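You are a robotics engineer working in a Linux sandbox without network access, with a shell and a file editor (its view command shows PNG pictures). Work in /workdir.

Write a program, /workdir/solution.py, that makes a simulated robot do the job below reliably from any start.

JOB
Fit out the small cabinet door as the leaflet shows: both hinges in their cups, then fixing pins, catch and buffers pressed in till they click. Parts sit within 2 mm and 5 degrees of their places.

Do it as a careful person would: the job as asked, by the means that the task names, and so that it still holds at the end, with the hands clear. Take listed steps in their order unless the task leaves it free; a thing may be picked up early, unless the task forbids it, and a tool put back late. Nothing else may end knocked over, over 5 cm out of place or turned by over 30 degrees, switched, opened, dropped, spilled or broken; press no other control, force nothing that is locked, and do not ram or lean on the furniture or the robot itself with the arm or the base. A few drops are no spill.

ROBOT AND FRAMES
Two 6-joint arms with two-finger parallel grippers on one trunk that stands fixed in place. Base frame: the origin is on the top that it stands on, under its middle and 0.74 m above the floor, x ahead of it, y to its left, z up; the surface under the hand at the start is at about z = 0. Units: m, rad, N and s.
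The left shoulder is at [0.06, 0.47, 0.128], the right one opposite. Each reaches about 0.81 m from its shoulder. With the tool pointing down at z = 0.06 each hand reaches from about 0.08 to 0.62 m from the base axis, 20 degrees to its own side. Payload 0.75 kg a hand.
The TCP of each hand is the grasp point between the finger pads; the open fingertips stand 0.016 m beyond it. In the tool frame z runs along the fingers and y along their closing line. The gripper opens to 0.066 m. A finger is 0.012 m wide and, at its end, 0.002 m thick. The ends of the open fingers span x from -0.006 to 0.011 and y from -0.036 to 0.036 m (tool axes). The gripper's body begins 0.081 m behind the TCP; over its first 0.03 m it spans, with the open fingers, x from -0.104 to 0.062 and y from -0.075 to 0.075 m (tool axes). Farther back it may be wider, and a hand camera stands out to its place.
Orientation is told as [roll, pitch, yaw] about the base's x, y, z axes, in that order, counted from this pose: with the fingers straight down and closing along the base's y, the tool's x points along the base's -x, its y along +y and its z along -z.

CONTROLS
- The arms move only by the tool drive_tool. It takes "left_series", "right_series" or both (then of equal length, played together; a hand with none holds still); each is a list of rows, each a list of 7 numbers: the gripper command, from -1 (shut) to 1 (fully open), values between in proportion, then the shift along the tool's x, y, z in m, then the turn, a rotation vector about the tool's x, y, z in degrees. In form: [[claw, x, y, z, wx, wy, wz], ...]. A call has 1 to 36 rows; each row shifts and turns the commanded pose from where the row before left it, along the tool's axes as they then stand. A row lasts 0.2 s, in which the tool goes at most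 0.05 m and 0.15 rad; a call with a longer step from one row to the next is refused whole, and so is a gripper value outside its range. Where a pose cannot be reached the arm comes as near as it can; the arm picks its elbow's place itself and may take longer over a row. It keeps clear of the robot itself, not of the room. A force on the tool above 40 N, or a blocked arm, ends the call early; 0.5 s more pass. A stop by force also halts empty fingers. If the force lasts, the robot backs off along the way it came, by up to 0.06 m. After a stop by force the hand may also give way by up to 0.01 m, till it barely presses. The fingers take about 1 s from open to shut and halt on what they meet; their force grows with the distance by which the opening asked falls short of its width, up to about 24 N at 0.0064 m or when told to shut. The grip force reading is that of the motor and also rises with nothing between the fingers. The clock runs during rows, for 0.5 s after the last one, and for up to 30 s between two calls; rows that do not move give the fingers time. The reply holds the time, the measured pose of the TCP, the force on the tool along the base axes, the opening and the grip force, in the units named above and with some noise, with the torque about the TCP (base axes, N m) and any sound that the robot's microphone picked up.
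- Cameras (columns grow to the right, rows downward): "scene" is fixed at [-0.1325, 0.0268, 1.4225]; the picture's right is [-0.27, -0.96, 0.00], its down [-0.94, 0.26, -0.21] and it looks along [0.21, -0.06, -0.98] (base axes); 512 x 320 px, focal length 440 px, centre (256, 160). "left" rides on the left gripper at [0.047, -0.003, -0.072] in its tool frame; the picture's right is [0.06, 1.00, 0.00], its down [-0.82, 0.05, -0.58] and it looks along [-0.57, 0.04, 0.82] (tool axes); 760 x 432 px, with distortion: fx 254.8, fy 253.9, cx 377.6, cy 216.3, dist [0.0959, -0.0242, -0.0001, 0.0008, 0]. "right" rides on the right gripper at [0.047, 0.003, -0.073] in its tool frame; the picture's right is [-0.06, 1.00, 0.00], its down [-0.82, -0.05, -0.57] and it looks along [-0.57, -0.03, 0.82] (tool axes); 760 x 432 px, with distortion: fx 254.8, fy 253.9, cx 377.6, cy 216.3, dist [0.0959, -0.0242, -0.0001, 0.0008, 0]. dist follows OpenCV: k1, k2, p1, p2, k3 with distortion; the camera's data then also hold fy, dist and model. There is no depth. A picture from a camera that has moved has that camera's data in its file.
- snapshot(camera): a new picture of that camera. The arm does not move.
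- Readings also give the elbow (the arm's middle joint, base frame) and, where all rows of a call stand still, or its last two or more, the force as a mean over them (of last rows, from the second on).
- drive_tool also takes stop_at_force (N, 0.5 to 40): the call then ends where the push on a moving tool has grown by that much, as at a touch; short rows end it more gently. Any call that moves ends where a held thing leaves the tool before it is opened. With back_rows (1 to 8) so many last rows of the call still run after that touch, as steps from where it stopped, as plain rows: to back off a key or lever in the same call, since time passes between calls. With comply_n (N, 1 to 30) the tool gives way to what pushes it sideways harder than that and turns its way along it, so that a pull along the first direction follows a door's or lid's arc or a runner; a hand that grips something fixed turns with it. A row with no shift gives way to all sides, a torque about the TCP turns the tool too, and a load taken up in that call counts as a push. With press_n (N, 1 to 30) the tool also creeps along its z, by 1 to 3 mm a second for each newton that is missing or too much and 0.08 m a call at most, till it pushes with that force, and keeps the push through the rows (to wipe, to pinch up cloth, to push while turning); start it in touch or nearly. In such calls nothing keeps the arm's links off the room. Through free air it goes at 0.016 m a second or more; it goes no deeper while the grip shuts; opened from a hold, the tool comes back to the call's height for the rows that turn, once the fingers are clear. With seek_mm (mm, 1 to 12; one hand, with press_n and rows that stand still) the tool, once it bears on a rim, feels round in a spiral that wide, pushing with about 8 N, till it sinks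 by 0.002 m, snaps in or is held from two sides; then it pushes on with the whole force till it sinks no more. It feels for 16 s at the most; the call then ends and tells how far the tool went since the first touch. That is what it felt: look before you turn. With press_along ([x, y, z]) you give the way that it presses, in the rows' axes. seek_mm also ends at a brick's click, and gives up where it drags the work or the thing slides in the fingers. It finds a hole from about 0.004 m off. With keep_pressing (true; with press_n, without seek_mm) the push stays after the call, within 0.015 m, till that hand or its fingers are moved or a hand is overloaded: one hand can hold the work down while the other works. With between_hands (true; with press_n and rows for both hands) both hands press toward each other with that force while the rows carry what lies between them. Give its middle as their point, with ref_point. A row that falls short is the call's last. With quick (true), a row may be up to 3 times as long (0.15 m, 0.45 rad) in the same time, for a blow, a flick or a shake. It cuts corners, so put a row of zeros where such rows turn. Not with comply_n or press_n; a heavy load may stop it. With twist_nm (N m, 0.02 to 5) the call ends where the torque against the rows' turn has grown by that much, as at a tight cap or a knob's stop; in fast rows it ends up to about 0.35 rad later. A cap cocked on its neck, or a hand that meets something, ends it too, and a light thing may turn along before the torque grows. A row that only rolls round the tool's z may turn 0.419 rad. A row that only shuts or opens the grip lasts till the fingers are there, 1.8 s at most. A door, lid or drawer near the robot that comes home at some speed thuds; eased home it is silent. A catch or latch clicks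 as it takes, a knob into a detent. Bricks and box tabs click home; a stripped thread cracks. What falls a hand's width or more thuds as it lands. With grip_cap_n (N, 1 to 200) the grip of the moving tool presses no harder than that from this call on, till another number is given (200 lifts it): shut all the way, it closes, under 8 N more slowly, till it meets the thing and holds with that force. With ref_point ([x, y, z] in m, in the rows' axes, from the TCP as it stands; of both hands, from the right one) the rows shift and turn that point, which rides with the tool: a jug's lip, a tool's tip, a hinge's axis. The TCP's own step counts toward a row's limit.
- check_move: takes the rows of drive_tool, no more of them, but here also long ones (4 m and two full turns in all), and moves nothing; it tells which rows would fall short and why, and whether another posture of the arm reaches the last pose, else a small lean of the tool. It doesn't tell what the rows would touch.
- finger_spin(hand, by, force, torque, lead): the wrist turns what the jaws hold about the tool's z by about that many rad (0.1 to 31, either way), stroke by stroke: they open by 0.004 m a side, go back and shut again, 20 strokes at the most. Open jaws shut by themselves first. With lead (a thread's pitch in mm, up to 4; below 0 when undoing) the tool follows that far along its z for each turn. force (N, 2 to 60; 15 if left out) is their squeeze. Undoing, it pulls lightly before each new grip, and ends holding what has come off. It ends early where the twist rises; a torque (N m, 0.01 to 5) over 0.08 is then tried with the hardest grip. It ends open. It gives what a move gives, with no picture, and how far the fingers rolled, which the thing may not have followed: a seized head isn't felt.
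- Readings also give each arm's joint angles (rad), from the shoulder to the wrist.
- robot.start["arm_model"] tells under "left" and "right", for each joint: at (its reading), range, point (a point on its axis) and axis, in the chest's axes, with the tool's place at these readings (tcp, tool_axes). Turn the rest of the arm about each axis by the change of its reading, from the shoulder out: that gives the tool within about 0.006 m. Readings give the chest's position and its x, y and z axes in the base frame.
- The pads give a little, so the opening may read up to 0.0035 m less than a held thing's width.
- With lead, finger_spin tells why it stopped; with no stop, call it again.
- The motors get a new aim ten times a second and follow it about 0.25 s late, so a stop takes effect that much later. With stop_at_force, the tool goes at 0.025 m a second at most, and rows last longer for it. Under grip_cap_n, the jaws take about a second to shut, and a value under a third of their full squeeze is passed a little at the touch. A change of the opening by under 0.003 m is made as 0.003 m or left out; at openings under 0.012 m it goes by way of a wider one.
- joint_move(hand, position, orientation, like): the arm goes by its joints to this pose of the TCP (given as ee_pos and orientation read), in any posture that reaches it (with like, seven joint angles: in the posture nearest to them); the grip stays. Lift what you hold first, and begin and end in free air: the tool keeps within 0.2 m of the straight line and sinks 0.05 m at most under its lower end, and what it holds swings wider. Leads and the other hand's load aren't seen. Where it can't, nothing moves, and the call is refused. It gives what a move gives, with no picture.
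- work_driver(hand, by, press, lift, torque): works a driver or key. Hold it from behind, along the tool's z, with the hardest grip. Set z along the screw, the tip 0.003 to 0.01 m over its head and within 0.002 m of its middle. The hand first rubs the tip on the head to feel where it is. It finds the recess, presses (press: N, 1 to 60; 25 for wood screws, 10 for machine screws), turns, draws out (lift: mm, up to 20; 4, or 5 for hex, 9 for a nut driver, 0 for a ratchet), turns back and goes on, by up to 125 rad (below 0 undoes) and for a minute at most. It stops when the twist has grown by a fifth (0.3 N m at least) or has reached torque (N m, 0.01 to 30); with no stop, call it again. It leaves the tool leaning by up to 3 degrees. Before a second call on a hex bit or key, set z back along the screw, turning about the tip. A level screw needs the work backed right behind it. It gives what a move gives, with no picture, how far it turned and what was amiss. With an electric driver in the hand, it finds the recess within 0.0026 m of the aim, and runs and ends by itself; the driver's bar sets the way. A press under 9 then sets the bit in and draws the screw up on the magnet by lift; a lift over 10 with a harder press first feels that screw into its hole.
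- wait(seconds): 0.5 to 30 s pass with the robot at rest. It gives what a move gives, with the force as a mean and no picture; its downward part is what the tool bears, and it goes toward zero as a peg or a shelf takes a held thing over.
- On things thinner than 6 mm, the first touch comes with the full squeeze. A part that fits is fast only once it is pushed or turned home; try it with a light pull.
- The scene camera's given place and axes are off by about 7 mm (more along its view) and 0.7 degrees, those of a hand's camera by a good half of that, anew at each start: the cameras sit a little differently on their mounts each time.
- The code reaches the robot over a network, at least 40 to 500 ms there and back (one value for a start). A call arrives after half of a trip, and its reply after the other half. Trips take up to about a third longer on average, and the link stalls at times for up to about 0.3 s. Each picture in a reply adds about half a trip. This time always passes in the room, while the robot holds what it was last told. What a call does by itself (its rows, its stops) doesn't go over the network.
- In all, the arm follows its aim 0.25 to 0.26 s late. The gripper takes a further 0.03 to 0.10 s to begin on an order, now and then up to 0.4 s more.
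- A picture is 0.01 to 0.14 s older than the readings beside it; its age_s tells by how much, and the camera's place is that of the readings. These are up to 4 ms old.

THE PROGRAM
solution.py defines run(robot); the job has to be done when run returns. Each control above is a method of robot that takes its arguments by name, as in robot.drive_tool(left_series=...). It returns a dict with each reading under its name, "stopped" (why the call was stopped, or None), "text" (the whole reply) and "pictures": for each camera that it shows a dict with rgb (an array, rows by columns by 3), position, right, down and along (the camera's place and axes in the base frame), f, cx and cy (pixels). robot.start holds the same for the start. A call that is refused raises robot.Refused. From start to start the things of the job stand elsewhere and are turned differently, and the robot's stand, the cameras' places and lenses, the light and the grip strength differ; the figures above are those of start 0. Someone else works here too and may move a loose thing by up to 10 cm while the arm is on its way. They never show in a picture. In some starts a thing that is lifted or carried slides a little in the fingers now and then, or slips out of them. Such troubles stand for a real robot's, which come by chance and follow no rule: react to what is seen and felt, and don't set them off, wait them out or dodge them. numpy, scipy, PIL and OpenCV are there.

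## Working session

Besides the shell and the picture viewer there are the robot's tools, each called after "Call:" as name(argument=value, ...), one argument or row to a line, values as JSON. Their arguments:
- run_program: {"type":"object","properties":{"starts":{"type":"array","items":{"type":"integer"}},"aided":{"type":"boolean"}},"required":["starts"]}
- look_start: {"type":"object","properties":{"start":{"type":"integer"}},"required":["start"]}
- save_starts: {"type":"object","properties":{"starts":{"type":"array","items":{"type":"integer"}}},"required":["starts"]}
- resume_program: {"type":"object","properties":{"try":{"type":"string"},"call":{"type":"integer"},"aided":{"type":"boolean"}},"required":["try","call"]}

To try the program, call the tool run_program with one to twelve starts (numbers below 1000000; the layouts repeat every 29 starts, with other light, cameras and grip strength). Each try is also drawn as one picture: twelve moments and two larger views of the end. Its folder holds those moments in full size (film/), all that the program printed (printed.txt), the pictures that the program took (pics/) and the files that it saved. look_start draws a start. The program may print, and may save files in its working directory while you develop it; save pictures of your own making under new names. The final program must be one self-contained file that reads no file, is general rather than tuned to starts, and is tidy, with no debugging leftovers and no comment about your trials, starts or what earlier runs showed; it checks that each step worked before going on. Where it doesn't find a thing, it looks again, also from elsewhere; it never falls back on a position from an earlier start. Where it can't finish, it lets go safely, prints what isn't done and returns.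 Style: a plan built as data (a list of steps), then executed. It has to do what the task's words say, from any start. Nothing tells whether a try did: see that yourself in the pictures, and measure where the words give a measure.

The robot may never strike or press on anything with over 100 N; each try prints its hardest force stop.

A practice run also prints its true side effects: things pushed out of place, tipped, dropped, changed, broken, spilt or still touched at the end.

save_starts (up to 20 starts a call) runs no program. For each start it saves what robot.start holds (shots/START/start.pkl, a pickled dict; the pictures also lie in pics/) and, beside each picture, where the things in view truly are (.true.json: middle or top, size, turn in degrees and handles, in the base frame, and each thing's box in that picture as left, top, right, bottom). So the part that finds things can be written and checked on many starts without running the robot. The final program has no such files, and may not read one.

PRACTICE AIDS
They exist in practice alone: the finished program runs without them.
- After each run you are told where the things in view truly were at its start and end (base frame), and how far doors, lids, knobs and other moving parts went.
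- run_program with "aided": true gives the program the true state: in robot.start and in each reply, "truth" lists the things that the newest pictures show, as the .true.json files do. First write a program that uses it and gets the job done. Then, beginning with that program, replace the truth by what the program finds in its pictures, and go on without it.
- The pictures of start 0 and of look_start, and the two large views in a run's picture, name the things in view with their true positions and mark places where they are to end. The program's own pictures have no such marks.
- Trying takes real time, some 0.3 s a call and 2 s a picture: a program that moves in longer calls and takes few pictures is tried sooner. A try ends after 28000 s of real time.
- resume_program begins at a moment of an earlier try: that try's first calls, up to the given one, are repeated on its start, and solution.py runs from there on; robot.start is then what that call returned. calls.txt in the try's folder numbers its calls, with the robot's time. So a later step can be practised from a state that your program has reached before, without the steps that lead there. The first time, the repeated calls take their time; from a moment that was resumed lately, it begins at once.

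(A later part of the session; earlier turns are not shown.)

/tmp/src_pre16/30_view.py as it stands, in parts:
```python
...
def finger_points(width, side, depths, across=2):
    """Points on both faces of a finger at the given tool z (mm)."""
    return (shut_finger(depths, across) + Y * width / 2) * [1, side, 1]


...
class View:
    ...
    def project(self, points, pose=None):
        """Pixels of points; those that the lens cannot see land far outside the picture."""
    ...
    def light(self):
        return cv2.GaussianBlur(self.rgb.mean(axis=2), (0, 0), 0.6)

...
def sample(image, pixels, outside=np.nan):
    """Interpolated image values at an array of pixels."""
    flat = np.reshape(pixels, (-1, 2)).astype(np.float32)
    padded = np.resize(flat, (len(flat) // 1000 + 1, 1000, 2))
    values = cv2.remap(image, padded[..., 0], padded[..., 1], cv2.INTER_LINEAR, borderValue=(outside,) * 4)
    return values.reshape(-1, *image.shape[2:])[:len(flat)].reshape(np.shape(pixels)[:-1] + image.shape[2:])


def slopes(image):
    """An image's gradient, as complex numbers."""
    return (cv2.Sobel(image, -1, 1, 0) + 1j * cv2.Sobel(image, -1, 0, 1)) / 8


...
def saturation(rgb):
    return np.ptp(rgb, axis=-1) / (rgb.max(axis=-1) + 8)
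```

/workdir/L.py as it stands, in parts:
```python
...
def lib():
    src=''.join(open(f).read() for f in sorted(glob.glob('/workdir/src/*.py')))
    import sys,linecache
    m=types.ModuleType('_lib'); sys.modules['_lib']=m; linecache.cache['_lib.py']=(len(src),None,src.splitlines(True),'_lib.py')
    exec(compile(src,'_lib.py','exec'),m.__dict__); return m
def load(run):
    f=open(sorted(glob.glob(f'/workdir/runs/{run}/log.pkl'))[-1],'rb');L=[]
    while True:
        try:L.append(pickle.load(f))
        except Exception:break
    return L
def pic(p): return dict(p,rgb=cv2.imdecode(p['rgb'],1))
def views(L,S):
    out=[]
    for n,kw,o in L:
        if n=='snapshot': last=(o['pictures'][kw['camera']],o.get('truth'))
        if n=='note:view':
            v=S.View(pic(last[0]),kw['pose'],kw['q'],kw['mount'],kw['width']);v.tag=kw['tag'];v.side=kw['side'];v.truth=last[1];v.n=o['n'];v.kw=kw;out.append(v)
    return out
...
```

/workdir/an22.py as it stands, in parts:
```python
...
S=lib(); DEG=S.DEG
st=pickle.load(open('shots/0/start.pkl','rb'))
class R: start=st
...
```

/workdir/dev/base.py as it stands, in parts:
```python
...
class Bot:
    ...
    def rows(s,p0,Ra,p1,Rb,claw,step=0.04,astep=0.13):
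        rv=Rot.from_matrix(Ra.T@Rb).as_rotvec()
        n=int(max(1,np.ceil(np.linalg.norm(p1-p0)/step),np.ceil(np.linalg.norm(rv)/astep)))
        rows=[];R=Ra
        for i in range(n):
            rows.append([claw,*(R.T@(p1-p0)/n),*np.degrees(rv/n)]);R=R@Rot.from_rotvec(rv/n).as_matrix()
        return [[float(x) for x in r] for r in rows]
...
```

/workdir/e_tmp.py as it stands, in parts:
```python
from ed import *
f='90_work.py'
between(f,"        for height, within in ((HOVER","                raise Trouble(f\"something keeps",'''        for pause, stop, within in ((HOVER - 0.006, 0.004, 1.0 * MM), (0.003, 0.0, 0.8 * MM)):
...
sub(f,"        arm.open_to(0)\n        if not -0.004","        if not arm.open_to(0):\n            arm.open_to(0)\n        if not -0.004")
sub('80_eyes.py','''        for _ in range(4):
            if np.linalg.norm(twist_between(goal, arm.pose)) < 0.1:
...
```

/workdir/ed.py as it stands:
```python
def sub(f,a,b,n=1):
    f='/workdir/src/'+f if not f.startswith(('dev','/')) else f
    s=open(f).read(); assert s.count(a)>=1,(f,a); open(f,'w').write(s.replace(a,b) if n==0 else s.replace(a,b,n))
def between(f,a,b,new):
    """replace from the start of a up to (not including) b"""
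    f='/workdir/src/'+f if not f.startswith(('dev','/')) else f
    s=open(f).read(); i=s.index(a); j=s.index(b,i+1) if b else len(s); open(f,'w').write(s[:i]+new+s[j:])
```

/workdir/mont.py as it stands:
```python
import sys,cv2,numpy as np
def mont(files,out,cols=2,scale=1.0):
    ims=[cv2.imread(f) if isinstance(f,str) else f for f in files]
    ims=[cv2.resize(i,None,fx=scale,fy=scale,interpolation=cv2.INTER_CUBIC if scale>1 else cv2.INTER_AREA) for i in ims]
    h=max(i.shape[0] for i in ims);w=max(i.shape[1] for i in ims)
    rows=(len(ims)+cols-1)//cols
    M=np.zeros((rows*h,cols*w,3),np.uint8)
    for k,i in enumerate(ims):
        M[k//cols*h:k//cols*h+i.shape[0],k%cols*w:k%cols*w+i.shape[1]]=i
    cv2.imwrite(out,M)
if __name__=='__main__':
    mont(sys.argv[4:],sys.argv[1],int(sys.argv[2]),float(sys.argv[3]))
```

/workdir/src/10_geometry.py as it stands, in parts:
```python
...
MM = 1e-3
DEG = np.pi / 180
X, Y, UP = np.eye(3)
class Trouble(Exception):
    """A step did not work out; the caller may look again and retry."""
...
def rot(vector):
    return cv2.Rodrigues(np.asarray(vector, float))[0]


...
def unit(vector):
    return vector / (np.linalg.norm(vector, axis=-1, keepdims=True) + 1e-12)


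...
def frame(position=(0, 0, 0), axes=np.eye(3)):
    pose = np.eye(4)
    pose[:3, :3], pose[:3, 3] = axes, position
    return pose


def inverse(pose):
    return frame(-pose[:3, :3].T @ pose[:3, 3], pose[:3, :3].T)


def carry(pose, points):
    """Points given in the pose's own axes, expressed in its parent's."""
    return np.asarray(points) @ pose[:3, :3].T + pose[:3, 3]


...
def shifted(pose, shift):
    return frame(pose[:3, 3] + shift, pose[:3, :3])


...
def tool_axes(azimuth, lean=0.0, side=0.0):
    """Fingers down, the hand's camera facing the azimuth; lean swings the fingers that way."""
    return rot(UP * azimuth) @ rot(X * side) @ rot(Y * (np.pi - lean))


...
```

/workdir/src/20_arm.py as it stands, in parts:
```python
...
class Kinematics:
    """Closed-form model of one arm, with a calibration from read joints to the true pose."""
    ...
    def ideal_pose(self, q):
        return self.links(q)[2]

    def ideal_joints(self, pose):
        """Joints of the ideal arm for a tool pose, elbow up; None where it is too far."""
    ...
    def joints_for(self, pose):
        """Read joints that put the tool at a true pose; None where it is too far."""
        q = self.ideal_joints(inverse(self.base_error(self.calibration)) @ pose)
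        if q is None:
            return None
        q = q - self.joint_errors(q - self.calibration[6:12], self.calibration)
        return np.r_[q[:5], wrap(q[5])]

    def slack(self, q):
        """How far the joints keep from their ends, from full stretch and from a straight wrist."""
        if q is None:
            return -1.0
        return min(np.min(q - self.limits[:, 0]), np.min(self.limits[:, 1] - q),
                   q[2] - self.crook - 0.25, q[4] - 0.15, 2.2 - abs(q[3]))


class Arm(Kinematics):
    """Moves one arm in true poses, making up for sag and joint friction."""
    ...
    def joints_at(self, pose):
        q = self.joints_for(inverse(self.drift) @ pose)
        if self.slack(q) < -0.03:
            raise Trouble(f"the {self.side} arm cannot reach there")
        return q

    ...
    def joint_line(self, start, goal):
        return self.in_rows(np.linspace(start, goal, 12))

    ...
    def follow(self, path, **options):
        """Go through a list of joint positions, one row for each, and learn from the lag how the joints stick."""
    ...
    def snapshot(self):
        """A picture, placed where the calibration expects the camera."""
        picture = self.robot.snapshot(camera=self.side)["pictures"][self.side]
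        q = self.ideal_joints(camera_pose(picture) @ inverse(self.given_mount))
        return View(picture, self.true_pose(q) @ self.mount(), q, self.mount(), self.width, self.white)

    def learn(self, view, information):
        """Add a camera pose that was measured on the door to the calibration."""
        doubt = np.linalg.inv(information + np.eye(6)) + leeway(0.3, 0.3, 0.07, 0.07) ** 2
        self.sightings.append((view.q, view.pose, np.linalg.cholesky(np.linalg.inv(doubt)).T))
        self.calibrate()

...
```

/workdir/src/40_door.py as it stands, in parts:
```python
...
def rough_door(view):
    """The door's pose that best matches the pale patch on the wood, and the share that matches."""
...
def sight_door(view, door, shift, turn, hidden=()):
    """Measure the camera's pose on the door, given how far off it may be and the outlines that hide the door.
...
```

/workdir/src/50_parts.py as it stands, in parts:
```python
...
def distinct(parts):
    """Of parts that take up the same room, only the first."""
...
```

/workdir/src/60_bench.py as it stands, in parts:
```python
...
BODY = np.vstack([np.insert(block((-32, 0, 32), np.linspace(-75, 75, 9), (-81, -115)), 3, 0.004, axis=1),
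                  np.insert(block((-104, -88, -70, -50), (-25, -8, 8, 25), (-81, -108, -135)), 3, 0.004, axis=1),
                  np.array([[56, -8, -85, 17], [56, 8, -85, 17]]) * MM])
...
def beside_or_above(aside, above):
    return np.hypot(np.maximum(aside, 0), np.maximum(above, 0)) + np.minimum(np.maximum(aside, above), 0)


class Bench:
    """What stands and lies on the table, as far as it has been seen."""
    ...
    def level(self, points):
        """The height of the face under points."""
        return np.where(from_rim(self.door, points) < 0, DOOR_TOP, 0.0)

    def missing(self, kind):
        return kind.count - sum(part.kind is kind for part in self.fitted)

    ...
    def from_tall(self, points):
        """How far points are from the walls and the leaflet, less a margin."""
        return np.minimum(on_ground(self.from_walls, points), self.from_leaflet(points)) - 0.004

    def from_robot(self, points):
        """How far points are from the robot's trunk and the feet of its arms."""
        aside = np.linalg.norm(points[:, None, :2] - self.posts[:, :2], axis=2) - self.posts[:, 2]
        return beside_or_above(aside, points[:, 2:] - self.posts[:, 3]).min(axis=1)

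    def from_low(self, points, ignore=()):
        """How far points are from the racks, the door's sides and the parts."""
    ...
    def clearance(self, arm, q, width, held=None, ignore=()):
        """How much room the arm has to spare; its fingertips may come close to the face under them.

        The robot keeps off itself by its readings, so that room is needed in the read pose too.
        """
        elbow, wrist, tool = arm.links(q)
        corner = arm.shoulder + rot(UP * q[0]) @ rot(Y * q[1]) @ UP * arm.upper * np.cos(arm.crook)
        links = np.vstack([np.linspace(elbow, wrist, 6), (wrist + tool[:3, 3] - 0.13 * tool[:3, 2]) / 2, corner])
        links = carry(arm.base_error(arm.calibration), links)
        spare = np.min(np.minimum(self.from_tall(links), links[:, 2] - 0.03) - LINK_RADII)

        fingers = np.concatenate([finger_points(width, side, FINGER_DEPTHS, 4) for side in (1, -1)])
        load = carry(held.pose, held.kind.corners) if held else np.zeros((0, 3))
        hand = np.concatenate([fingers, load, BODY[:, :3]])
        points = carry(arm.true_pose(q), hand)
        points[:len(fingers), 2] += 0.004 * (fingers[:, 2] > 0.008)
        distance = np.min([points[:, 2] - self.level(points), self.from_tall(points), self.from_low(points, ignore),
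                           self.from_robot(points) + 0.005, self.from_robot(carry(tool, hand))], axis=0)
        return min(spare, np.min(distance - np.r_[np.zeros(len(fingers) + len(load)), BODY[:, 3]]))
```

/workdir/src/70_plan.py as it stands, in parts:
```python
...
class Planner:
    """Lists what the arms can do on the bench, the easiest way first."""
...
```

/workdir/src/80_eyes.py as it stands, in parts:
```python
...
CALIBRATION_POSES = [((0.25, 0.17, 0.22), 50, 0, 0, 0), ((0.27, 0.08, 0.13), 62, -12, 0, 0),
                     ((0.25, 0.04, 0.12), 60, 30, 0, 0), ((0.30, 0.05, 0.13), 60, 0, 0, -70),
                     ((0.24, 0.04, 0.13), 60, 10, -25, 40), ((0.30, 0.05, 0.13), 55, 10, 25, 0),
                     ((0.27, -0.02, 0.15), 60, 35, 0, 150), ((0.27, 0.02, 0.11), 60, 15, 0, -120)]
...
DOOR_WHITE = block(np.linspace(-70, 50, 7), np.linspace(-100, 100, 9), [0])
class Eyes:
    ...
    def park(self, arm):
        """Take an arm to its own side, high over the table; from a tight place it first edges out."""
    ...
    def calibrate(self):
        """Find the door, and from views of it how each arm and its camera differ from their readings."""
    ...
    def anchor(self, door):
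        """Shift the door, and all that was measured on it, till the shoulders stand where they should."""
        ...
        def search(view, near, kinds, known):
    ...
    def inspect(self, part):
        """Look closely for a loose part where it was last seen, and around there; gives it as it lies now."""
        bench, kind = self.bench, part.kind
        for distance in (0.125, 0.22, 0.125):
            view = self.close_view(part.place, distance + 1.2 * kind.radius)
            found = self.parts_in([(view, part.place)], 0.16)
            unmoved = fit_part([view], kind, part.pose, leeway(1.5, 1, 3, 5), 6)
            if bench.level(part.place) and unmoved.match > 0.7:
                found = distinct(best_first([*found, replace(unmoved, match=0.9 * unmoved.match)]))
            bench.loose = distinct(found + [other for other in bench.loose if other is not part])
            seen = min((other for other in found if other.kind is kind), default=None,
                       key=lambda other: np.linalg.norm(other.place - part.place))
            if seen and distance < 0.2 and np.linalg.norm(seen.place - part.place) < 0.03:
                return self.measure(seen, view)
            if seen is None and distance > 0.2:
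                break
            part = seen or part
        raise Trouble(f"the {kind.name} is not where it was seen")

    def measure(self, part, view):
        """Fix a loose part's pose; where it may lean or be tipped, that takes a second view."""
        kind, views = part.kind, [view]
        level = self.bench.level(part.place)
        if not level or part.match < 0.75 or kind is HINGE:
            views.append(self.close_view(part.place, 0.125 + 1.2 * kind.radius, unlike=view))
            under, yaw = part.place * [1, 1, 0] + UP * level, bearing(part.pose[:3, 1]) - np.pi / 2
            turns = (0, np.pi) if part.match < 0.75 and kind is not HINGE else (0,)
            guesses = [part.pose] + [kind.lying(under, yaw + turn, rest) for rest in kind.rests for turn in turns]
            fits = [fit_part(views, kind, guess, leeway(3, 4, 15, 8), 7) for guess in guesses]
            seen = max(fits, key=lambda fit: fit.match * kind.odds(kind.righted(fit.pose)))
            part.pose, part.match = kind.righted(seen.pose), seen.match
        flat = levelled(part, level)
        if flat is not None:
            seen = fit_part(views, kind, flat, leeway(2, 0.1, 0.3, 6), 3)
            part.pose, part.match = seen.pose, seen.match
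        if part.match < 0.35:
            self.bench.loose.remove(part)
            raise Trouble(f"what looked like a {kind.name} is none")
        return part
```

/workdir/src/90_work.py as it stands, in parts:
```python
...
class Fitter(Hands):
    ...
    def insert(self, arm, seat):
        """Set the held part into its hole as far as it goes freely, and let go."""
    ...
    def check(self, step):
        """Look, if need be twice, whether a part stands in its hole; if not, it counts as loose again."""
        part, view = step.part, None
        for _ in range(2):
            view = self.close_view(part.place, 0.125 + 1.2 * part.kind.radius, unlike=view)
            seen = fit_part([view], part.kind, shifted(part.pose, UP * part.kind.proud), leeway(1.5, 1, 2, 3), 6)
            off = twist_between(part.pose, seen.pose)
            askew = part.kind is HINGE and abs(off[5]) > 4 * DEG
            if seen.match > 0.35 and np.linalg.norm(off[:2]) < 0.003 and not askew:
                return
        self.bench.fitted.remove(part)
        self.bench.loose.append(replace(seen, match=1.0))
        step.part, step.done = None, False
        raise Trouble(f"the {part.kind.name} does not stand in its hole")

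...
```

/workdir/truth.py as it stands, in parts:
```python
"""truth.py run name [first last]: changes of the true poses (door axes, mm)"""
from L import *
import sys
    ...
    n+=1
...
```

```bash
cd /workdir && python3 - <<'E'
from ed import *
f='60_bench.py'
between(f,"        distance = np.min([points[:, 2] - self.level(points)","        return min(spare",'''        radii = np.r_[np.zeros(len(fingers) + len(load)), BODY[:, 3]]
        distance = np.min([points[:, 2] - self.level(points), self.from_low(points, ignore),
                           self.from_robot(points) + 0.005, self.from_robot(carry(tool, hand))], axis=0)
''')
sub(f,"return min(spare, np.min(distance - np.r_[np.zeros(len(fingers) + len(load)), BODY[:, 3]]))","return min(spare, np.min(distance - radii), 0.5 * np.min(self.from_tall(points) - radii))")
sub(f,'''        The robot keeps off itself by its readings, so that room is needed in the read pose too.
''','''        The robot keeps off itself by its readings, so that room is needed in the read pose too.
        Room to the tall things counts half, since their places are less sure.
''')
E
grep -n "loose\|fit(buffer 2" runs/016_start4/trace.txt | cut -c1-150 | head -20; sed -n '/fit(buffer 2/,$p' runs/016_start4/trace.txt | grep -v "settle\|lower\|moved " | head -40 | cut -c1-220; python3 truth.py 016_start4 buffer | tail -12
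```

```text
3: 108    150    loose hinge@[387.4 213.5 15.5] m0.95 yaw-220 zx[-0.03, 0.01, 1.0]
4: 108    150    loose hinge@[96.8 226.6 15.3] m0.91 yaw55 zx[-0.02, 0.01, 1.0]
5: 108    150    loose buffer@[399.0 -436.4 7.5] m1.00 yaw-87 zx[1.0, -0.01, 0.0]
6: 108    150    loose pin@[293.6 -375.2 5.9] m1.00 yaw-264 zx[1.0, -0.01, 0.0]
7: 108    150    loose pin@[78.5 -109.2 6.1] m1.00 yaw-120 zx[1.0, -0.01, -0.03]
8: 108    150    loose buffer@[429.6 -335.6 7.4] m1.00 yaw-15 zx[1.0, -0.01, -0.0]
9: 108    150    loose pin@[206.8 -249.7 6.1] m0.94 yaw-257 zx[1.0, -0.0, 0.02]
10: 108    150    loose pin@[74.8 -226.9 6.0] m0.93 yaw-65 zx[1.0, -0.0, 0.02]
11: 108    150    loose catch@[385.8 -267.2 7.6] m0.91 yaw-185 zx[1.0, 0.0, 0.0]
12: 108    150    loose pin@[163.9 -434.5 6.0] m0.50 yaw-72 zx[1.0, -0.0, -0.01]
13: 108    150    loose pin@[157.9 425.3 6.1] m0.43 yaw-115 zx[1.0, -0.0, -0.0]
14: 108    150    loose buffer@[-7.5 57.7 7.6] m0.42 yaw9 zx[1.0, 0.0, 0.01]
15: 108    150    loose pin@[166.1 -501.2 5.9] m0.41 yaw-81 zx[1.0, 0.0, -0.0]
753: 821   1126  fit(buffer 2, <9:hinge 1>)
766: 830   1138  fit(buffer 2, <9:hinge 1>)
778: 838   1148  fit(buffer 2, <9:hinge 1>)
 821   1126  fit(buffer 2, <9:hinge 1>)
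 821   1126   inspect(buffer@[-7.5 57.7 7.6] m0.42 yaw9 zx[1.0, 0.0, 0.01])
 825   1130    look left[44.1 83.5 28.6] w65.8 F[0.8, -0.6, 1.2] drift [0.0 0.0 0.0]
 825   1130    found buffer@[36.9 -68.7 6.9] m0.42 yaw31 zx[0.9, 0.01, 0.43]; buffer@[42.2 -45.4 7.3] m0.45 yaw-100 zx[1.0, -0.01, -0.07]
 828   1133    look left[118.9 0.3 128.9] w65.8 F[-1.6, 3.3, -0.2] drift [0.0 0.0 0.0]
 828   1133   !! inspect the buffer is not where it was seen
 828   1133  !! fit the buffer is not where it was seen
 828   1133  recover()
 830   1138  fit(buffer 2, <9:hinge 1>)
 830   1138   inspect(buffer@[36.9 -68.7 6.9] m0.42 yaw31 zx[0.9, 0.01, 0.43])
 833   1142    look right[83.5 -95.2 45.2] w65.8 F[0.8, 0.3, 1.7] drift [0.0 0.0 0.0]
 836   1144    look right[113.1 -111.5 125.3] w65.8 F[-0.5, 0.1, -2.4] drift [0.0 0.0 0.0]
 836   1144   !! inspect the buffer is not where it was seen
 836   1144  !! fit the buffer is not where it was seen
 836   1144  recover()
 838   1148  fit(buffer 2, <9:hinge 1>)
 838   1148   inspect(buffer@[430.4 -336.3 7.5] m0.40 yaw-11 zx[1.0, 0.0, 0.05])
 841   1150    look right[458.0 -350.8 62.0] w65.8 F[-5.1, -0.9, -0.4] drift [0.0 0.0 0.0]
 841   1150    found buffer@[430.4 -335.8 7.5] m0.94 yaw-16 zx[1.0, -0.01, 0.01]
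 841   1150    measure(buffer@[430.4 -335.8 7.5] m0.94 yaw-16 zx[1.0, -0.01, 0.01], )
 844   1153     look right[425.7 -335.2 68.4] w65.8 F[3.4, 1.7, -1.2] drift [0.0 0.0 0.0]
 844   1153    measure -> buffer@[430.4 -336.0 7.6] m0.93 yaw-15 zx[1.0, -0.0, -0.0] 
 844   1153   inspect -> buffer@[430.4 -336.0 7.6] m0.93 yaw-15 zx[1.0, -0.0, -0.0] 
 844   1153   fitting_holds(buffer@[430.4 -336.0 7.6] m0.93 yaw-15 zx[1.0, -0.0, -0.0], [247.9 -154.0 18.0] az-180 t0) -> <4:<2:0.8546 hold(right (0, 0, 5.5) w15 f1 l52 g6.5)>> 0.1s
 844   1153   direct_holds(buffer@[430.4 -336.0 7.6] m0.93 yaw-15 zx[1.0, -0.0, -0.0], <4:<2:0.8546 hold(right (0, 0, 5.5) w15 f1 l52 g6.5)>>) -> <0:> 0.0s
 844   1153   stage(buffer@[430.4 -336.0 7.6] m0.93 yaw-15 zx[1.0, -0.0, -0.0], <4:<2:0.8546 hold(right (0, 0, 5.5) w15 f1 l52 g6.5)>>)
 844   1153    spots(buffer@[430.4 -336.0 7.6] m0.93 yaw-15 zx[1.0, -0.0, -0.0], <4:<2:0.8546 hold(right (0, 0, 5.5) w15 f1 l52 g6.5)>>) -> <216:<2:1.1196 [325.2 -23.1 25.5] az-90 t90>> 0.8s
 844   1153    fetchings(buffer@[430.4 -336.0 7.6] m0.93 yaw-15 zx[1.0, -0.0, -0.0]) -> <41:<2:0.9177 hold(right (0, 0, 5.5) w15 f1 l0 g6.5)>> 0.8s
 844   1153    pick(buffer@[430.4 -336.0 7.6] m0.93 yaw-15 zx[1.0, -0.0, -0.0], <41:hold(right (0, 0, 5.5) w15 f1 l0 g6.5)>)
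 848   1158     look right[429.4 -336.8 40.7] w27.7 F[-3.3, -1.9, -0.5] drift [0.0 0.0 0.0]
 857   1168    pick -> right[428.1 -334.5 42.9] w13.7 F[-1.2, -0.2, -2.5] 
 857   1168    lay_down(right[428.1 -334.5 42.9] w13.7 F[-1.2, -0.2, -2.5], <216:<2:1.1196 [325.2 -23.1 25.5] az-90 t90>>)
 860   1173      look right[325.1 -25.2 59.6] w13.7 F[-4.0, -4.7, -1.0] drift [-0.1 0.2 0.4]
 860   1173     look_in_hand(right[325.2 -25.4 59.2] w13.7 F[-4.0, -4.7, -1.0]) -> 0.4722 right[325.1 -25.2 59.6] w13.7 F[-4.0, -4.7, -1.0]
 862   1177     touch_down(right[325.1 -25.2 59.6] w13.7 F[-4.0, -4.7, -1.0], [325.2 -25.4 34.2] az90 t0) -> 0.0008 right[325.2 -25.0 34.6] w13.7 F[-0.8, -1.9, 13.8]
 864   1179     let_go(right[325.2 -25.0 34.6] w13.7 F[-0.8, -1.9, 13.8]) -> buffer@[326.4 -23.1 26.3] m1.00 yaw90 zx[1.0, -0.0, -0.01] right[326.6 -24.3 34.8] w22.7 F[1.6, 3.4, -0.4]
 865   1180    lay_down -> buffer@[326.4 -23.1 26.3] m1.00 yaw90 zx[1.0, -0.0, -0.01] right[327.4 -22.4 78.8] w22.7 F[-0.5, -1.4, -2.0]
 865   1180   stage -> buffer@[326.4 -23.1 26.3] m1.00 yaw90 zx[1.0, -0.0, -0.01] 
 865   1180   inspect(buffer@[326.4 -23.1 26.3] m1.00 yaw90 zx[1.0, -0.0, -0.01])
 870   1186    look right[313.4 6.2 81.2] w66.1 F[-1.0, -3.2, -0.5] drift [-0.1 0.7 0.2]
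803 door buffer [-89. 130.   7.] yaw -29.0 tilt 1 [0.015, 0.035] [0.015, 0.015, 0.02]
804 door buffer [-87. 128.   9.] yaw -29.0 tilt 0 [0.017, 0.037] [0.015, 0.015, 0.02]
805 door buffer [-88. 130.   2.] yaw -32.0 tilt 0 [0.01, 0.03] [0.015, 0.015, 0.02]
816 door buffer [-88. 130.   2.] yaw -32.0 tilt 1 [0.01, 0.03] [0.015, 0.015, 0.02]
817 door buffer [-88. 130.   2.] yaw -32.0 tilt 2 [0.01, 0.03] [0.015, 0.015, 0.02]
819 door buffer [-88. 130.   1.] yaw -32.0 tilt 0 [0.009, 0.029] [0.015, 0.015, 0.02]
893 door buffer [ -86. -131.    9.] yaw -47.0 tilt 12 [0.015, 0.038] [0.015, 0.015, 0.02]
894 door buffer [ -86. -131.    8.] yaw -47.0 tilt 12 [0.014, 0.037] [0.015, 0.015, 0.02]
895 door buffer [ -88. -130.    2.] yaw -43.0 tilt 0 [0.01, 0.03] [0.015, 0.015, 0.02]
910 door buffer [ -88. -130.    1.] yaw -43.0 tilt 0 [0.009, 0.029] [0.015, 0.015, 0.02]
```

```bash
cd /workdir && python3 - <<'E'
from ed import *
f='80_eyes.py'
between(f,"            bench.loose = distinct(found + [other","            if seen and distance",'''            seen = min((other for other in found if other.kind is kind), default=None,
                       key=lambda other: np.linalg.norm(other.place - part.place))
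            bench.forget(part)
            bench.loose = distinct([other for other in found if other is seen or other.match > 0.7]
                                   + bench.loose + found)
''')
sub(f,"self.bench.loose.remove(part)","self.bench.forget(part)")
sub('90_work.py',"self.bench.loose.remove(part)","self.bench.forget(part)")
sub('90_work.py',"self.bench.fitted.remove(part)","self.bench.forget(part)")
sub('60_bench.py',"    def missing(self",'''    def forget(self, part):
        self.loose, self.fitted = ([other for other in parts if other is not part]
                                   for parts in (self.loose, self.fitted))

    def missing(self''')
E
cat > an32.py <<'E'
"""per-run summary of a trace: stagings, insert attempts, click forces, odd things"""
import re,glob,sys,numpy as np,collections
F=collections.defaultdict(list); M=collections.defaultdict(list); Lf=collections.defaultdict(list)
for f in sorted(glob.glob('runs/%s/trace.txt'%sys.argv[1])):
    step=None; st=collections.Counter(); hands=collections.Counter(); ctx=None; tr=[]; nw=0; pr=collections.Counter(); worst=0; minfetch=1
    for l in open(f):
        m=re.search(r' fit\((hinge \d|fixing pin \d|catch|buffer \d)',l)
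        if m: step=m.group(1).replace('fixing ','')
        m=re.match(r'\s*\d+\s+\d+\s+(pick|lay_down|insert|press|stage|check)\(',l)
        if m: ctx=m.group(1); st[step]+=ctx=='stage'; pr[step]+=ctx=='press'
        m=re.search(r'look_in_hand.*-> ([\d.]+)',l)
        if m and ctx=='insert': hands[step]+=1; M[step.split()[0]].append(float(m.group(1)))
        m=re.search(r'drive .*F\[(.*?)\] .*(snap|click)',l)
        if m: F[step.split()[0],ctx].append(float(m.group(1).split(',')[2]))
        m=re.search(r' press -> (-?[\d.]+)',l)
        if m: Lf[step.split()[0]].append(float(m.group(1))*1000)
        m=re.search(r'fetchings.*-> <\d+:<2:([\d.]+)',l)
        if m: minfetch=min(minfetch,float(m.group(1)))
        for m in re.finditer(r'F\[(.*?)\]',l): worst=max(worst,np.linalg.norm(np.float64(m.group(1).split(','))))
        nw+='no way' in l
    print(f.split('/')[1],'stages',{k:v for k,v in st.items() if v>1},'inserts',{k:v//2 for k,v in hands.items() if v>2},'presses',{k:v for k,v in pr.items() if v>1},'noway',nw,'maxF',round(worst),'fetch',minfetch)
p=lambda v:(len(v),np.percentile(v,[0,10,50,90,100]).round(2).tolist())
for name,D in (('click F',F),('in hand',M),('left',Lf)):
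    for k,v in D.items(): print(name,k,p(v))
E
python3 an32.py '016_*'
```

```text
016_start0 stages {} inserts {} presses {} noway 2 maxF 22 fetch 0.2466
016_start1 stages {'hinge 1': 2} inserts {'hinge 2': 2, 'pin 2': 2} presses {} noway 0 maxF 22 fetch 0.222
016_start11 stages {} inserts {} presses {} noway 6 maxF 25 fetch 0.2521
016_start12 stages {} inserts {} presses {} noway 0 maxF 25 fetch 0.2894
016_start13 stages {'pin 4': 2} inserts {'hinge 2': 2, 'catch': 2} presses {} noway 0 maxF 25 fetch 0.1339
016_start14 stages {} inserts {} presses {} noway 0 maxF 24 fetch 0.0739
016_start16 stages {'hinge 2': 2} inserts {} presses {} noway 0 maxF 21 fetch 0.1326
016_start17 stages {} inserts {} presses {} noway 0 maxF 22 fetch 0.2837
016_start2 stages {} inserts {} presses {} noway 0 maxF 19 fetch 0.1206
016_start4 stages {} inserts {'pin 2': 2} presses {} noway 0 maxF 22 fetch 0.2115
016_start7 stages {'pin 3': 2} inserts {'hinge 2': 2} presses {} noway 10 maxF 21 fetch 0.0806
016_start8 stages {} inserts {} presses {} noway 0 maxF 17 fetch 0.2837
click F ('pin', 'press') (48, [9.7, 10.77, 13.4, 15.43, 17.9])
click F ('catch', 'press') (12, [16.0, 16.77, 21.8, 24.49, 24.7])
click F ('buffer', 'press') (24, [7.9, 13.23, 15.55, 19.96, 21.9])
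in hand hinge (54, [0.4, 0.49, 0.58, 0.65, 0.71])
in hand pin (100, [0.15, 0.24, 0.31, 0.45, 0.6])
in hand catch (26, [0.62, 0.74, 0.83, 0.86, 0.89])
in hand buffer (48, [0.29, 0.35, 0.41, 0.52, 0.54])
left hinge (24, [-2.8, -2.27, -1.3, -0.33, 0.0])
left pin (48, [-1.9, -1.23, -0.1, 1.0, 1.5])
left catch (12, [-1.5, -1.34, -0.3, 0.18, 0.8])
left buffer (24, [-1.6, -1.47, -0.1, 0.57, 0.8])
```

Call:
save_starts(
  starts=[29,30,31,32,33,34,35,36,37,38,39,40,41,42,43,44,45,46,47,48],
)

```text
shots/29: start.pkl, pics/000_scene.true.json, pics/000_right.true.json, pics/000_left.true.json
shots/30: start.pkl, pics/000_scene.true.json, pics/000_right.true.json, pics/000_left.true.json
shots/31: start.pkl, pics/000_scene.true.json, pics/000_right.true.json, pics/000_left.true.json
shots/32: start.pkl, pics/000_scene.true.json, pics/000_right.true.json, pics/000_left.true.json
shots/33: start.pkl, pics/000_scene.true.json, pics/000_right.true.json, pics/000_left.true.json
shots/34: start.pkl, pics/000_scene.true.json, pics/000_right.true.json, pics/000_left.true.json
shots/35: start.pkl, pics/000_scene.true.json, pics/000_right.true.json, pics/000_left.true.json
shots/36: start.pkl, pics/000_scene.true.json, pics/000_right.true.json, pics/000_left.true.json
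shots/37: start.pkl, pics/000_scene.true.json, pics/000_right.true.json, pics/000_left.true.json
shots/38: start.pkl, pics/000_scene.true.json, pics/000_right.true.json, pics/000_left.true.json
shots/39: start.pkl, pics/000_scene.true.json, pics/000_right.true.json, pics/000_left.true.json
shots/40: start.pkl, pics/000_scene.true.json, pics/000_right.true.json, pics/000_left.true.json
shots/41: start.pkl, pics/000_scene.true.json, pics/000_right.true.json, pics/000_left.true.json
shots/42: start.pkl, pics/000_scene.true.json, pics/000_right.true.json, pics/000_left.true.json
shots/43: start.pkl, pics/000_scene.true.json, pics/000_right.true.json, pics/000_left.true.json
shots/44: start.pkl, pics/000_scene.true.json, pics/000_right.true.json, pics/000_left.true.json
shots/45: start.pkl, pics/000_scene.true.json, pics/000_right.true.json, pics/000_left.true.json
shots/46: start.pkl, pics/000_scene.true.json, pics/000_right.true.json, pics/000_left.true.json
shots/47: start.pkl, pics/000_scene.true.json, pics/000_right.true.json, pics/000_left.true.json
shots/48: start.pkl, pics/000_scene.true.json, pics/000_right.true.json, pics/000_left.true.json
```

Call:
save_starts(
  starts=[2900,2901,2902,2903,2904,2905,2906,2907,2908,2909,2910,2911,2912,2913,2914,2915,2916,2917,2918,2919],
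)

```text
shots/2900: start.pkl, pics/000_scene.true.json, pics/000_right.true.json, pics/000_left.true.json
shots/2901: start.pkl, pics/000_scene.true.json, pics/000_right.true.json, pics/000_left.true.json
shots/2902: start.pkl, pics/000_scene.true.json, pics/000_right.true.json, pics/000_left.true.json
shots/2903: start.pkl, pics/000_scene.true.json, pics/000_right.true.json, pics/000_left.true.json
shots/2904: start.pkl, pics/000_scene.true.json, pics/000_right.true.json, pics/000_left.true.json
shots/2905: start.pkl, pics/000_scene.true.json, pics/000_right.true.json, pics/000_left.true.json
shots/2906: start.pkl, pics/000_scene.true.json, pics/000_right.true.json, pics/000_left.true.json
shots/2907: start.pkl, pics/000_scene.true.json, pics/000_right.true.json, pics/000_left.true.json
shots/2908: start.pkl, pics/000_scene.true.json, pics/000_right.true.json, pics/000_left.true.json
shots/2909: start.pkl, pics/000_scene.true.json, pics/000_right.true.json, pics/000_left.true.json
shots/2910: start.pkl, pics/000_scene.true.json, pics/000_right.true.json, pics/000_left.true.json
shots/2911: start.pkl, pics/000_scene.true.json, pics/000_right.true.json, pics/000_left.true.json
shots/2912: start.pkl, pics/000_scene.true.json, pics/000_right.true.json, pics/000_left.true.json
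shots/2913: start.pkl, pics/000_scene.true.json, pics/000_right.true.json, pics/000_left.true.json
shots/2914: start.pkl, pics/000_scene.true.json, pics/000_right.true.json, pics/000_left.true.json
shots/2915: start.pkl, pics/000_scene.true.json, pics/000_right.true.json, pics/000_left.true.json
shots/2916: start.pkl, pics/000_scene.true.json, pics/000_right.true.json, pics/000_left.true.json
shots/2917: start.pkl, pics/000_scene.true.json, pics/000_right.true.json, pics/000_left.true.json
shots/2918: start.pkl, pics/000_scene.true.json, pics/000_right.true.json, pics/000_left.true.json
shots/2919: start.pkl, pics/000_scene.true.json, pics/000_right.true.json, pics/000_left.true.json
```

Call:
save_starts(
  starts=[290000,290001,290002,290003,290004,290005,290006,290007,290008,290009,290010,290011,290012,290013,290014,290015,290016,290017,290018,290019],
)

```text
shots/290000: start.pkl, pics/000_scene.true.json, pics/000_right.true.json, pics/000_left.true.json
shots/290001: start.pkl, pics/000_scene.true.json, pics/000_right.true.json, pics/000_left.true.json
shots/290002: start.pkl, pics/000_scene.true.json, pics/000_right.true.json, pics/000_left.true.json
shots/290003: start.pkl, pics/000_scene.true.json, pics/000_right.true.json, pics/000_left.true.json
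shots/290004: start.pkl, pics/000_scene.true.json, pics/000_right.true.json, pics/000_left.true.json
shots/290005: start.pkl, pics/000_scene.true.json, pics/000_right.true.json, pics/000_left.true.json
shots/290006: start.pkl, pics/000_scene.true.json, pics/000_right.true.json, pics/000_left.true.json
shots/290007: start.pkl, pics/000_scene.true.json, pics/000_right.true.json, pics/000_left.true.json
shots/290008: start.pkl, pics/000_scene.true.json, pics/000_right.true.json, pics/000_left.true.json
shots/290009: start.pkl, pics/000_scene.true.json, pics/000_right.true.json, pics/000_left.true.json
shots/290010: start.pkl, pics/000_scene.true.json, pics/000_right.true.json, pics/000_left.true.json
shots/290011: start.pkl, pics/000_scene.true.json, pics/000_right.true.json, pics/000_left.true.json
shots/290012: start.pkl, pics/000_scene.true.json, pics/000_right.true.json, pics/000_left.true.json
shots/290013: start.pkl, pics/000_scene.true.json, pics/000_right.true.json, pics/000_left.true.json
shots/290014: start.pkl, pics/000_scene.true.json, pics/000_right.true.json, pics/000_left.true.json
shots/290015: start.pkl, pics/000_scene.true.json, pics/000_right.true.json, pics/000_left.true.json
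shots/290016: start.pkl, pics/000_scene.true.json, pics/000_right.true.json, pics/000_left.true.json
shots/290017: start.pkl, pics/000_scene.true.json, pics/000_right.true.json, pics/000_left.true.json
shots/290018: start.pkl, pics/000_scene.true.json, pics/000_right.true.json, pics/000_left.true.json
shots/290019: start.pkl, pics/000_scene.true.json, pics/000_right.true.json, pics/000_left.true.json
```

```bash
cd /workdir && cat > an33.py <<'E'
from L import *
import json
S=lib(); rows=[]; ims={}
for d in glob.glob('shots/*'):
    k=int(d[6:]); st=pickle.load(open(d+'/start.pkl','rb'))
    for side in('left','right'):
        p=st['pictures'][side]; rgb=p['rgb'].astype(np.float32); g=rgb.mean(2)
        top=rgb[:160].reshape(-1,3); r,gg,b=np.log(top+6).T; w=r-b; red=r+b-2*gg
        wood=(w>.25)&(np.abs(red)<.1)&(top.mean(1)>40)
        noise=np.median(np.abs(g-cv2.GaussianBlur(g,(0,0),1.0))[:160])
        e1=np.abs(S.slopes(g)); e2=np.abs(S.slopes(cv2.GaussianBlur(g,(0,0),2))); m=e2>np.percentile(e2,99)
        rows.append((k,side=='right',np.median(top[wood].mean(1)),np.median(w[wood]),np.median(red[wood]),noise,e1[m].mean()/e2[m].mean(),p['f']))
        ims[k,side=='right']=p['rgb']
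R=np.array(rows); pickle.dump(R,open('v/light.pkl','wb')); sel=[]
for j,n in enumerate('light warmth redness noise sharp f'.split(),2):
    o=R[np.argsort(R[:,j])]; old=R[R[:,0]<20,j]
    print(n,'run so far',old.min().round(2),old.max().round(2),'| low',[(int(r[0]),int(r[1]),float(r[j].round(2))) for r in o[:3]],'high',[(int(r[0]),int(r[1]),float(r[j].round(2))) for r in o[-3:]])
    if n!='f':
      for r in(o[0],o[-1]):
        im=cv2.resize(ims[int(r[0]),bool(r[1])][...,::-1],None,fx=.5,fy=.5); cv2.putText(im,f'{int(r[0])} {n} {r[j]:.2f}',(4,16),0,.55,(0,255,0),2); sel.append(im)
mont(sel,'v/m.png',4)
E
python3 an33.py
```

```text
light run so far 57.33 138.0 | low [(44, 1, 53.0), (11, 1, 57.33), (40, 1, 62.0)] high [(2911, 0, 142.0), (2902, 0, 145.0), (290000, 0, 154.0)]
warmth run so far 0.37 0.56 | low [(290015, 1, 0.28), (48, 0, 0.34), (39, 0, 0.35)] high [(2909, 1, 0.58), (36, 1, 0.58), (40, 1, 0.6)]
redness run so far -0.02 0.05 | low [(2906, 1, -0.03), (2914, 0, -0.02), (7, 1, -0.02)] high [(290000, 1, 0.06), (290006, 0, 0.06), (48, 0, 0.06)]
noise run so far 0.34 1.29 | low [(36, 1, 0.33), (11, 0, 0.34), (2908, 1, 0.35)] high [(6, 0, 1.29), (9, 0, 1.29), (2918, 0, 1.31)]
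sharp run so far 1.68 2.29 | low [(47, 0, 1.66), (2906, 1, 1.66), (36, 1, 1.67)] high [(290015, 0, 2.37), (31, 0, 2.43), (2912, 0, 2.45)]
f run so far 254.8 254.8 | low [(290012, 0, 254.8), (290012, 1, 254.8), (3, 0, 254.8)] high [(290004, 1, 254.8), (34, 0, 254.8), (34, 1, 254.8)]
```

View /workdir/v/m.png

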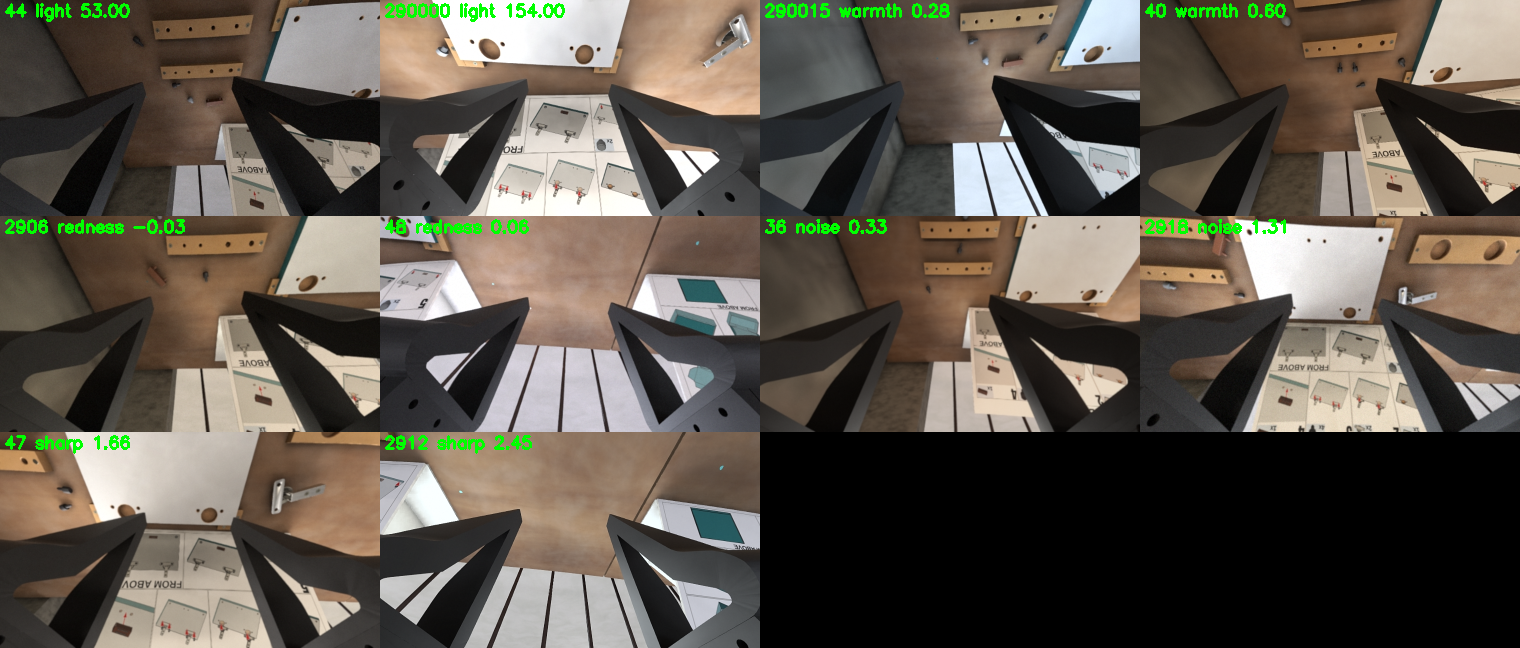

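```bash
cd /workdir && cat > e_tmp.py <<'E'
from ed import *
open('src/30_view.py','a').write('''

def colour_cast(rgb, share):
    """The camera's colour for white, from that share of some pixels which is the palest without being burnt out."""
    rgb = np.reshape(rgb, (-1, 3))
    rgb = rgb[(rgb.max(axis=1) < 250) & (rgb.min(axis=1) > 60) & (saturation(rgb) < 0.24)]
    if len(rgb) < 10:
        return np.ones(3)
    pale = rgb[rgb.min(axis=1) >= np.quantile(rgb.min(axis=1), 1 - share)]
    return np.median(pale / pale.mean(axis=1, keepdims=True), axis=0)
''')
between('80_eyes.py',"    def calibrate(self):","    def anchor(",'''    def calibrate(self):
        """Find the door, and from views of it how each arm and its camera differ from their readings."""
        for arm in self.arms:
            self.park(arm)
        door = None
        for arm in self.arms:
            door = self.study_door(arm, door)
            self.park(arm)
            if len(arm.sightings) < 5:
                raise Trouble(f"the {arm.side} hand's camera cannot make out the door")
        self.bench = Bench(self.anchor(door), self.arms)
        self.planner = Planner(self.bench, self.arms)

    def study_door(self, arm, door):
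        """Let one hand sight the door from many poses, again where that failed; gives the door's pose."""
        poses, whites = list(CALIBRATION_POSES), []
        for pose in 2 * poses:
            place, azimuth, lean, side, roll = pose
            axes = tool_axes(-arm.outward * azimuth * DEG, lean * DEG, arm.outward * side * DEG)
            tool = frame(np.array(place) * [1, arm.outward, 1], axes @ rot(UP * arm.outward * roll * DEG))
            if door is not None:
                tool = shifted(tool, (door[:3, 3] - X * 0.3) * [0.6, 0.5, 0])
            nearer = (arm.joints_for(shifted(tool, k * np.array([-3, 10 * arm.outward, 0]) * MM)) for k in range(12))
            goal = next((q for q in nearer if arm.slack(q) > 0.02), None)
            if pose not in poses or goal is None:
                continue
            arm.follow(arm.joint_line(arm.q, goal))
            if not arm.sightings:
                arm.white = colour_cast(arm.snapshot().rgb * arm.white, 0.2)
            view = arm.snapshot()
            if not arm.sightings:
                seen, share = rough_door(view)
                if share < 0.4:
                    continue
                door = seen if door is None else door
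                view.pose = door @ inverse(seen) @ view.pose
            doubt = (8 * MM, 2.5 * DEG) if len(arm.sightings) < 3 else (4 * MM, 1.5 * DEG)
            view.pose, information, count = sight_door(view, door, *doubt)
            if count > 50:
                poses.remove(pose)
                arm.learn(view, information)
                pixels = view.project(carry(door, DOOR_WHITE))
                whites += list(sample(view.rgb, pixels[sample(view.free, pixels, 0) == 1]) * arm.white)
        arm.white = colour_cast(np.array(whites), 1.0)
        return door

''')
E
python3 e_tmp.py; cat > an34.py <<'E'
from L import *
S=lib()
for run in sorted(glob.glob('runs/016_*')):
    L=load(run[5:]); W=[kw['white'] for n,kw,o in L if n=='note:bench'][0]; out=[]
    for i,side in enumerate(('left','right')):
        p=[pic(o['pictures'][side]) for n,kw,o in L if n=='snapshot' and kw['camera']==side][0]
        out+=[W[i],S.colour_cast(p['rgb'].astype(float),0.2)-W[i]]
    print(run[9:],*out)
res=[]
for d in glob.glob('shots/*'):
    st=pickle.load(open(d+'/start.pkl','rb')); k=int(d[6:])
    import json
    T=[t for k2 in range(k%29,k%29+1) for f in glob.glob(f'shots/*/pics/000_scene.true.json') if int(f.split('/')[1])%29==k2 for t in (lambda j:j if isinstance(j,list) else j['things'])(json.load(open(f))) if 'leaflet' in t['name']]
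    class R: start=st
    for side in('left','right'):
        a=S.Arm(R,side); goal=S.frame([0.30,a.outward*.4,.23],S.tool_axes(-a.outward*10*S.DEG))
        hand=np.concatenate([S.finger_points(.066,j,S.FINGER_DEPTHS,2) for j in(1,-1)]+[S.BODY[:,:3]])
        pts=[S.carry(a.ideal_pose(q),hand) for q in [a.q]+a.joint_line(a.q,a.joints_at(goal))]; dd=[9]*len(pts)
        for t in T:
            P=S.frame([*t['centre'][:2],0],S.rot(S.UP*(t['yaw']+90)*S.DEG))
            def dist(p):
                x,y,z=np.abs(S.carry(S.inverse(P),p)).T; sl=S.unit(np.array([.265,.0965]))
                return S.beside_or_above(y-.21,np.maximum((x-.0965)*sl[0]+z*sl[1],z-.265)).min()
            dd=np.minimum(dd,[dist(p) for p in pts])
        res.append((min(dd),dd[0],k,*a.pose[:3,3],min(p[:,2].min() for p in pts),a.slack(a.q)))
res=np.array(sorted(res)); print(res[:5].round(3)); print(res.min(0),res.max(0))
E
python3 an34.py
```

```text
start0 [1.05 1.   0.95] [ 0.01 -0.   -0.01] [1.03 1.01 0.97] [-0. -0.  0.]
start1 [0.98 1.   1.02] [ 0.01 -0.   -0.  ] [1.04 0.99 0.97] [ 0.  0. -0.]
start11 [1.04 1.   0.96] [-0.  0.  0.] [1.02 1.   0.98] [-0.  0.  0.]
start12 [1.01 0.99 1.  ] [ 0.  0. -0.] [1.02 1.   0.98] [-0.01  0.    0.01]
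start13 [1.06 0.99 0.95] [-0.01 -0.    0.01] [1.03 0.99 0.98] [-0.01  0.    0.01]
start14 [1.03 1.   0.97] [-0.  0.  0.] [1. 1. 1.] [-0.01  0.    0.01]
start16 [1.01 1.   0.99] [ 0.  0. -0.] [1.05 0.99 0.96] [ 0.01  0.   -0.01]
start17 [1.01 1.   0.99] [ 0.02  0.01 -0.03] [1.03 1.01 0.97] [-0.01 -0.01  0.02]
start2 [1.05 1.   0.95] [ 0.02  0.   -0.02] [1.04 1.   0.96] [-0.01  0.    0.01]
start4 [1.07 0.99 0.94] [ 0.    0.01 -0.01] [1.01 1.   0.99] [ 0.    0.01 -0.  ]
start7 [1.01 1.   0.99] [-0.01  0.    0.01] [1.03 1.01 0.96] [-0.  0.  0.]
start8 [1.01 1.01 0.98] [ 0.01  0.01 -0.02] [1.03 0.99 0.98] [-0.01 -0.    0.01]Traceback (most recent call last):
  File "/workdir/an34.py", line 16, in <module>
    a=S.Arm(R,side); goal=S.frame([0.30,a.outward*.4,.23],S.tool_axes(-a.outward*10*S.DEG))
  File "_lib.py", line 224, in __init__
    self.given_mount = inverse(self.ideal_pose(self.q)) @ camera_pose(robot.start["pictures"][side])
                               ~~~~~~~~~~~~~~~^^^^^^^^
  File "_lib.py", line 153, in ideal_pose
    return self.links(q)[2]
           ~~~~~~~~~~^^^
  File "_lib.py", line 145, in links
    waist = rot(UP * q[0])
                     ~^^^
TypeError: 'NoneType' object is not subscriptable
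```

```bash
cd /workdir && python3 - <<'E'
import sys; sys.path.insert(0,'/workdir')
from L import *
S=lib(); rows=[]
for d in glob.glob('shots/*'):
    st=pickle.load(open(d+'/start.pkl','rb')); k=int(d[6:])
    for side in('left','right'):
        K=S.Kinematics(st,side); axes=S.Rotation.from_euler('xyz',st[side+'_orientation']).as_matrix()
        P=S.frame(st[side+'_ee_pos'],axes@np.diag([-1,1,-1])); q=K.ideal_joints(P); j=np.array(st[side+'_joint angles'])[[0,1,3,4,5,6]]
        rows.append((9 if q is None else np.abs(q-j).max(),k,side,P[:3,3],q,j,K.crook,K.slack(q),st['chest position']))
rows.sort(key=lambda r:-r[0])
for r in rows[:10]: print(*r)
print(len(rows),sum(r[0]>0.05 for r in rows), sorted({(r[1]%29,r[2]) for r in rows if r[0]>0.05}))
E
```

```text
9 32 left [ 0.29 -0.01  0.21] None [1.13 0.88 0.22 0.   2.06 1.12] 0.1959800521574221 -1.0 [-0.0, 0.0001, 0.128]
2.2478606091433013 8 left [ 0.29 -0.01  0.21] [-1.12  0.88  0.22 -0.    2.06 -1.12] [1.12 0.86 0.25 0.   2.05 1.12] 0.19566290292943989 -0.22719903879179704 [-0.0004, 0.0001, 0.1279]
2.2473691346208176 2908 left [ 0.29 -0.01  0.21] [-1.12  0.85  0.27 -0.    2.03 -1.12] [1.12 0.86 0.26 0.   2.04 1.12] 0.1960055148337173 -0.17435734314823426 [-0.0001, -0.0001, 0.128]
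2.2451473179154346 290017 left [ 0.29 -0.01  0.21] [-1.12  0.82  0.33  0.    2.   -1.12] [1.12 0.83 0.32 0.   2.01 1.12] 0.19588084797191507 -0.1129355057465154 [-0.0, -0.0002, 0.128]
2.2444720420431477 2907 left [ 0.29 -0.01  0.21] [-1.12  0.83  0.3  -0.    2.02 -1.12] [1.12 0.83 0.31 0.   2.02 1.12] 0.19588665344943623 -0.14302356481020317 [-0.0001, 0.0002, 0.128]
2.2425090037863926 2909 left [ 0.29 -0.01  0.21] [-1.12  0.8   0.37 -0.    1.98 -1.12] [1.12 0.8  0.37 0.   1.99 1.12] 0.19594766896003313 -0.0724194612010759 [-0.0001, 0.0, 0.1281]
2.2417084793051996 17 left [ 0.29 -0.01  0.21] [-1.12  0.77  0.43  0.    1.96 -1.12] [1.12 0.77 0.42 0.   1.96 1.12] 0.19595515279065445 -0.019324030014088667 [0.0001, 0.0001, 0.1281]
2.241402146919928 39 left [ 0.29 -0.01  0.21] [-1.12  0.8   0.36 -0.    1.99 -1.12] [1.12 0.81 0.36 0.   1.99 1.12] 0.19593797107902222 -0.08446160657660062 [-0.0001, -0.0, 0.128]
2.2405505668408043 5 left [ 0.29 -0.    0.21] [-1.12  0.77  0.44 -0.    1.95 -1.12] [1.12 0.77 0.43 0.   1.96 1.12] 0.19586278325784223 -0.008414336660091226 [-0.0, 0.0001, 0.128]
2.2382997000916243 290005 left [ 0.29 -0.    0.21] [-1.12  0.77  0.44  0.    1.96 -1.12] [1.12 0.76 0.44 0.   1.95 1.12] 0.19582300748338455 -0.009729320959812493 [-0.0001, -0.0, 0.1279]
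160 38 [(0, 'left'), (3, 'left'), (4, 'left'), (5, 'left'), (6, 'left'), (7, 'left'), (8, 'left'), (9, 'left'), (10, 'left'), (13, 'left'), (14, 'left'), (16, 'left'), (17, 'left'), (18, 'left'), (19, 'left')]
```

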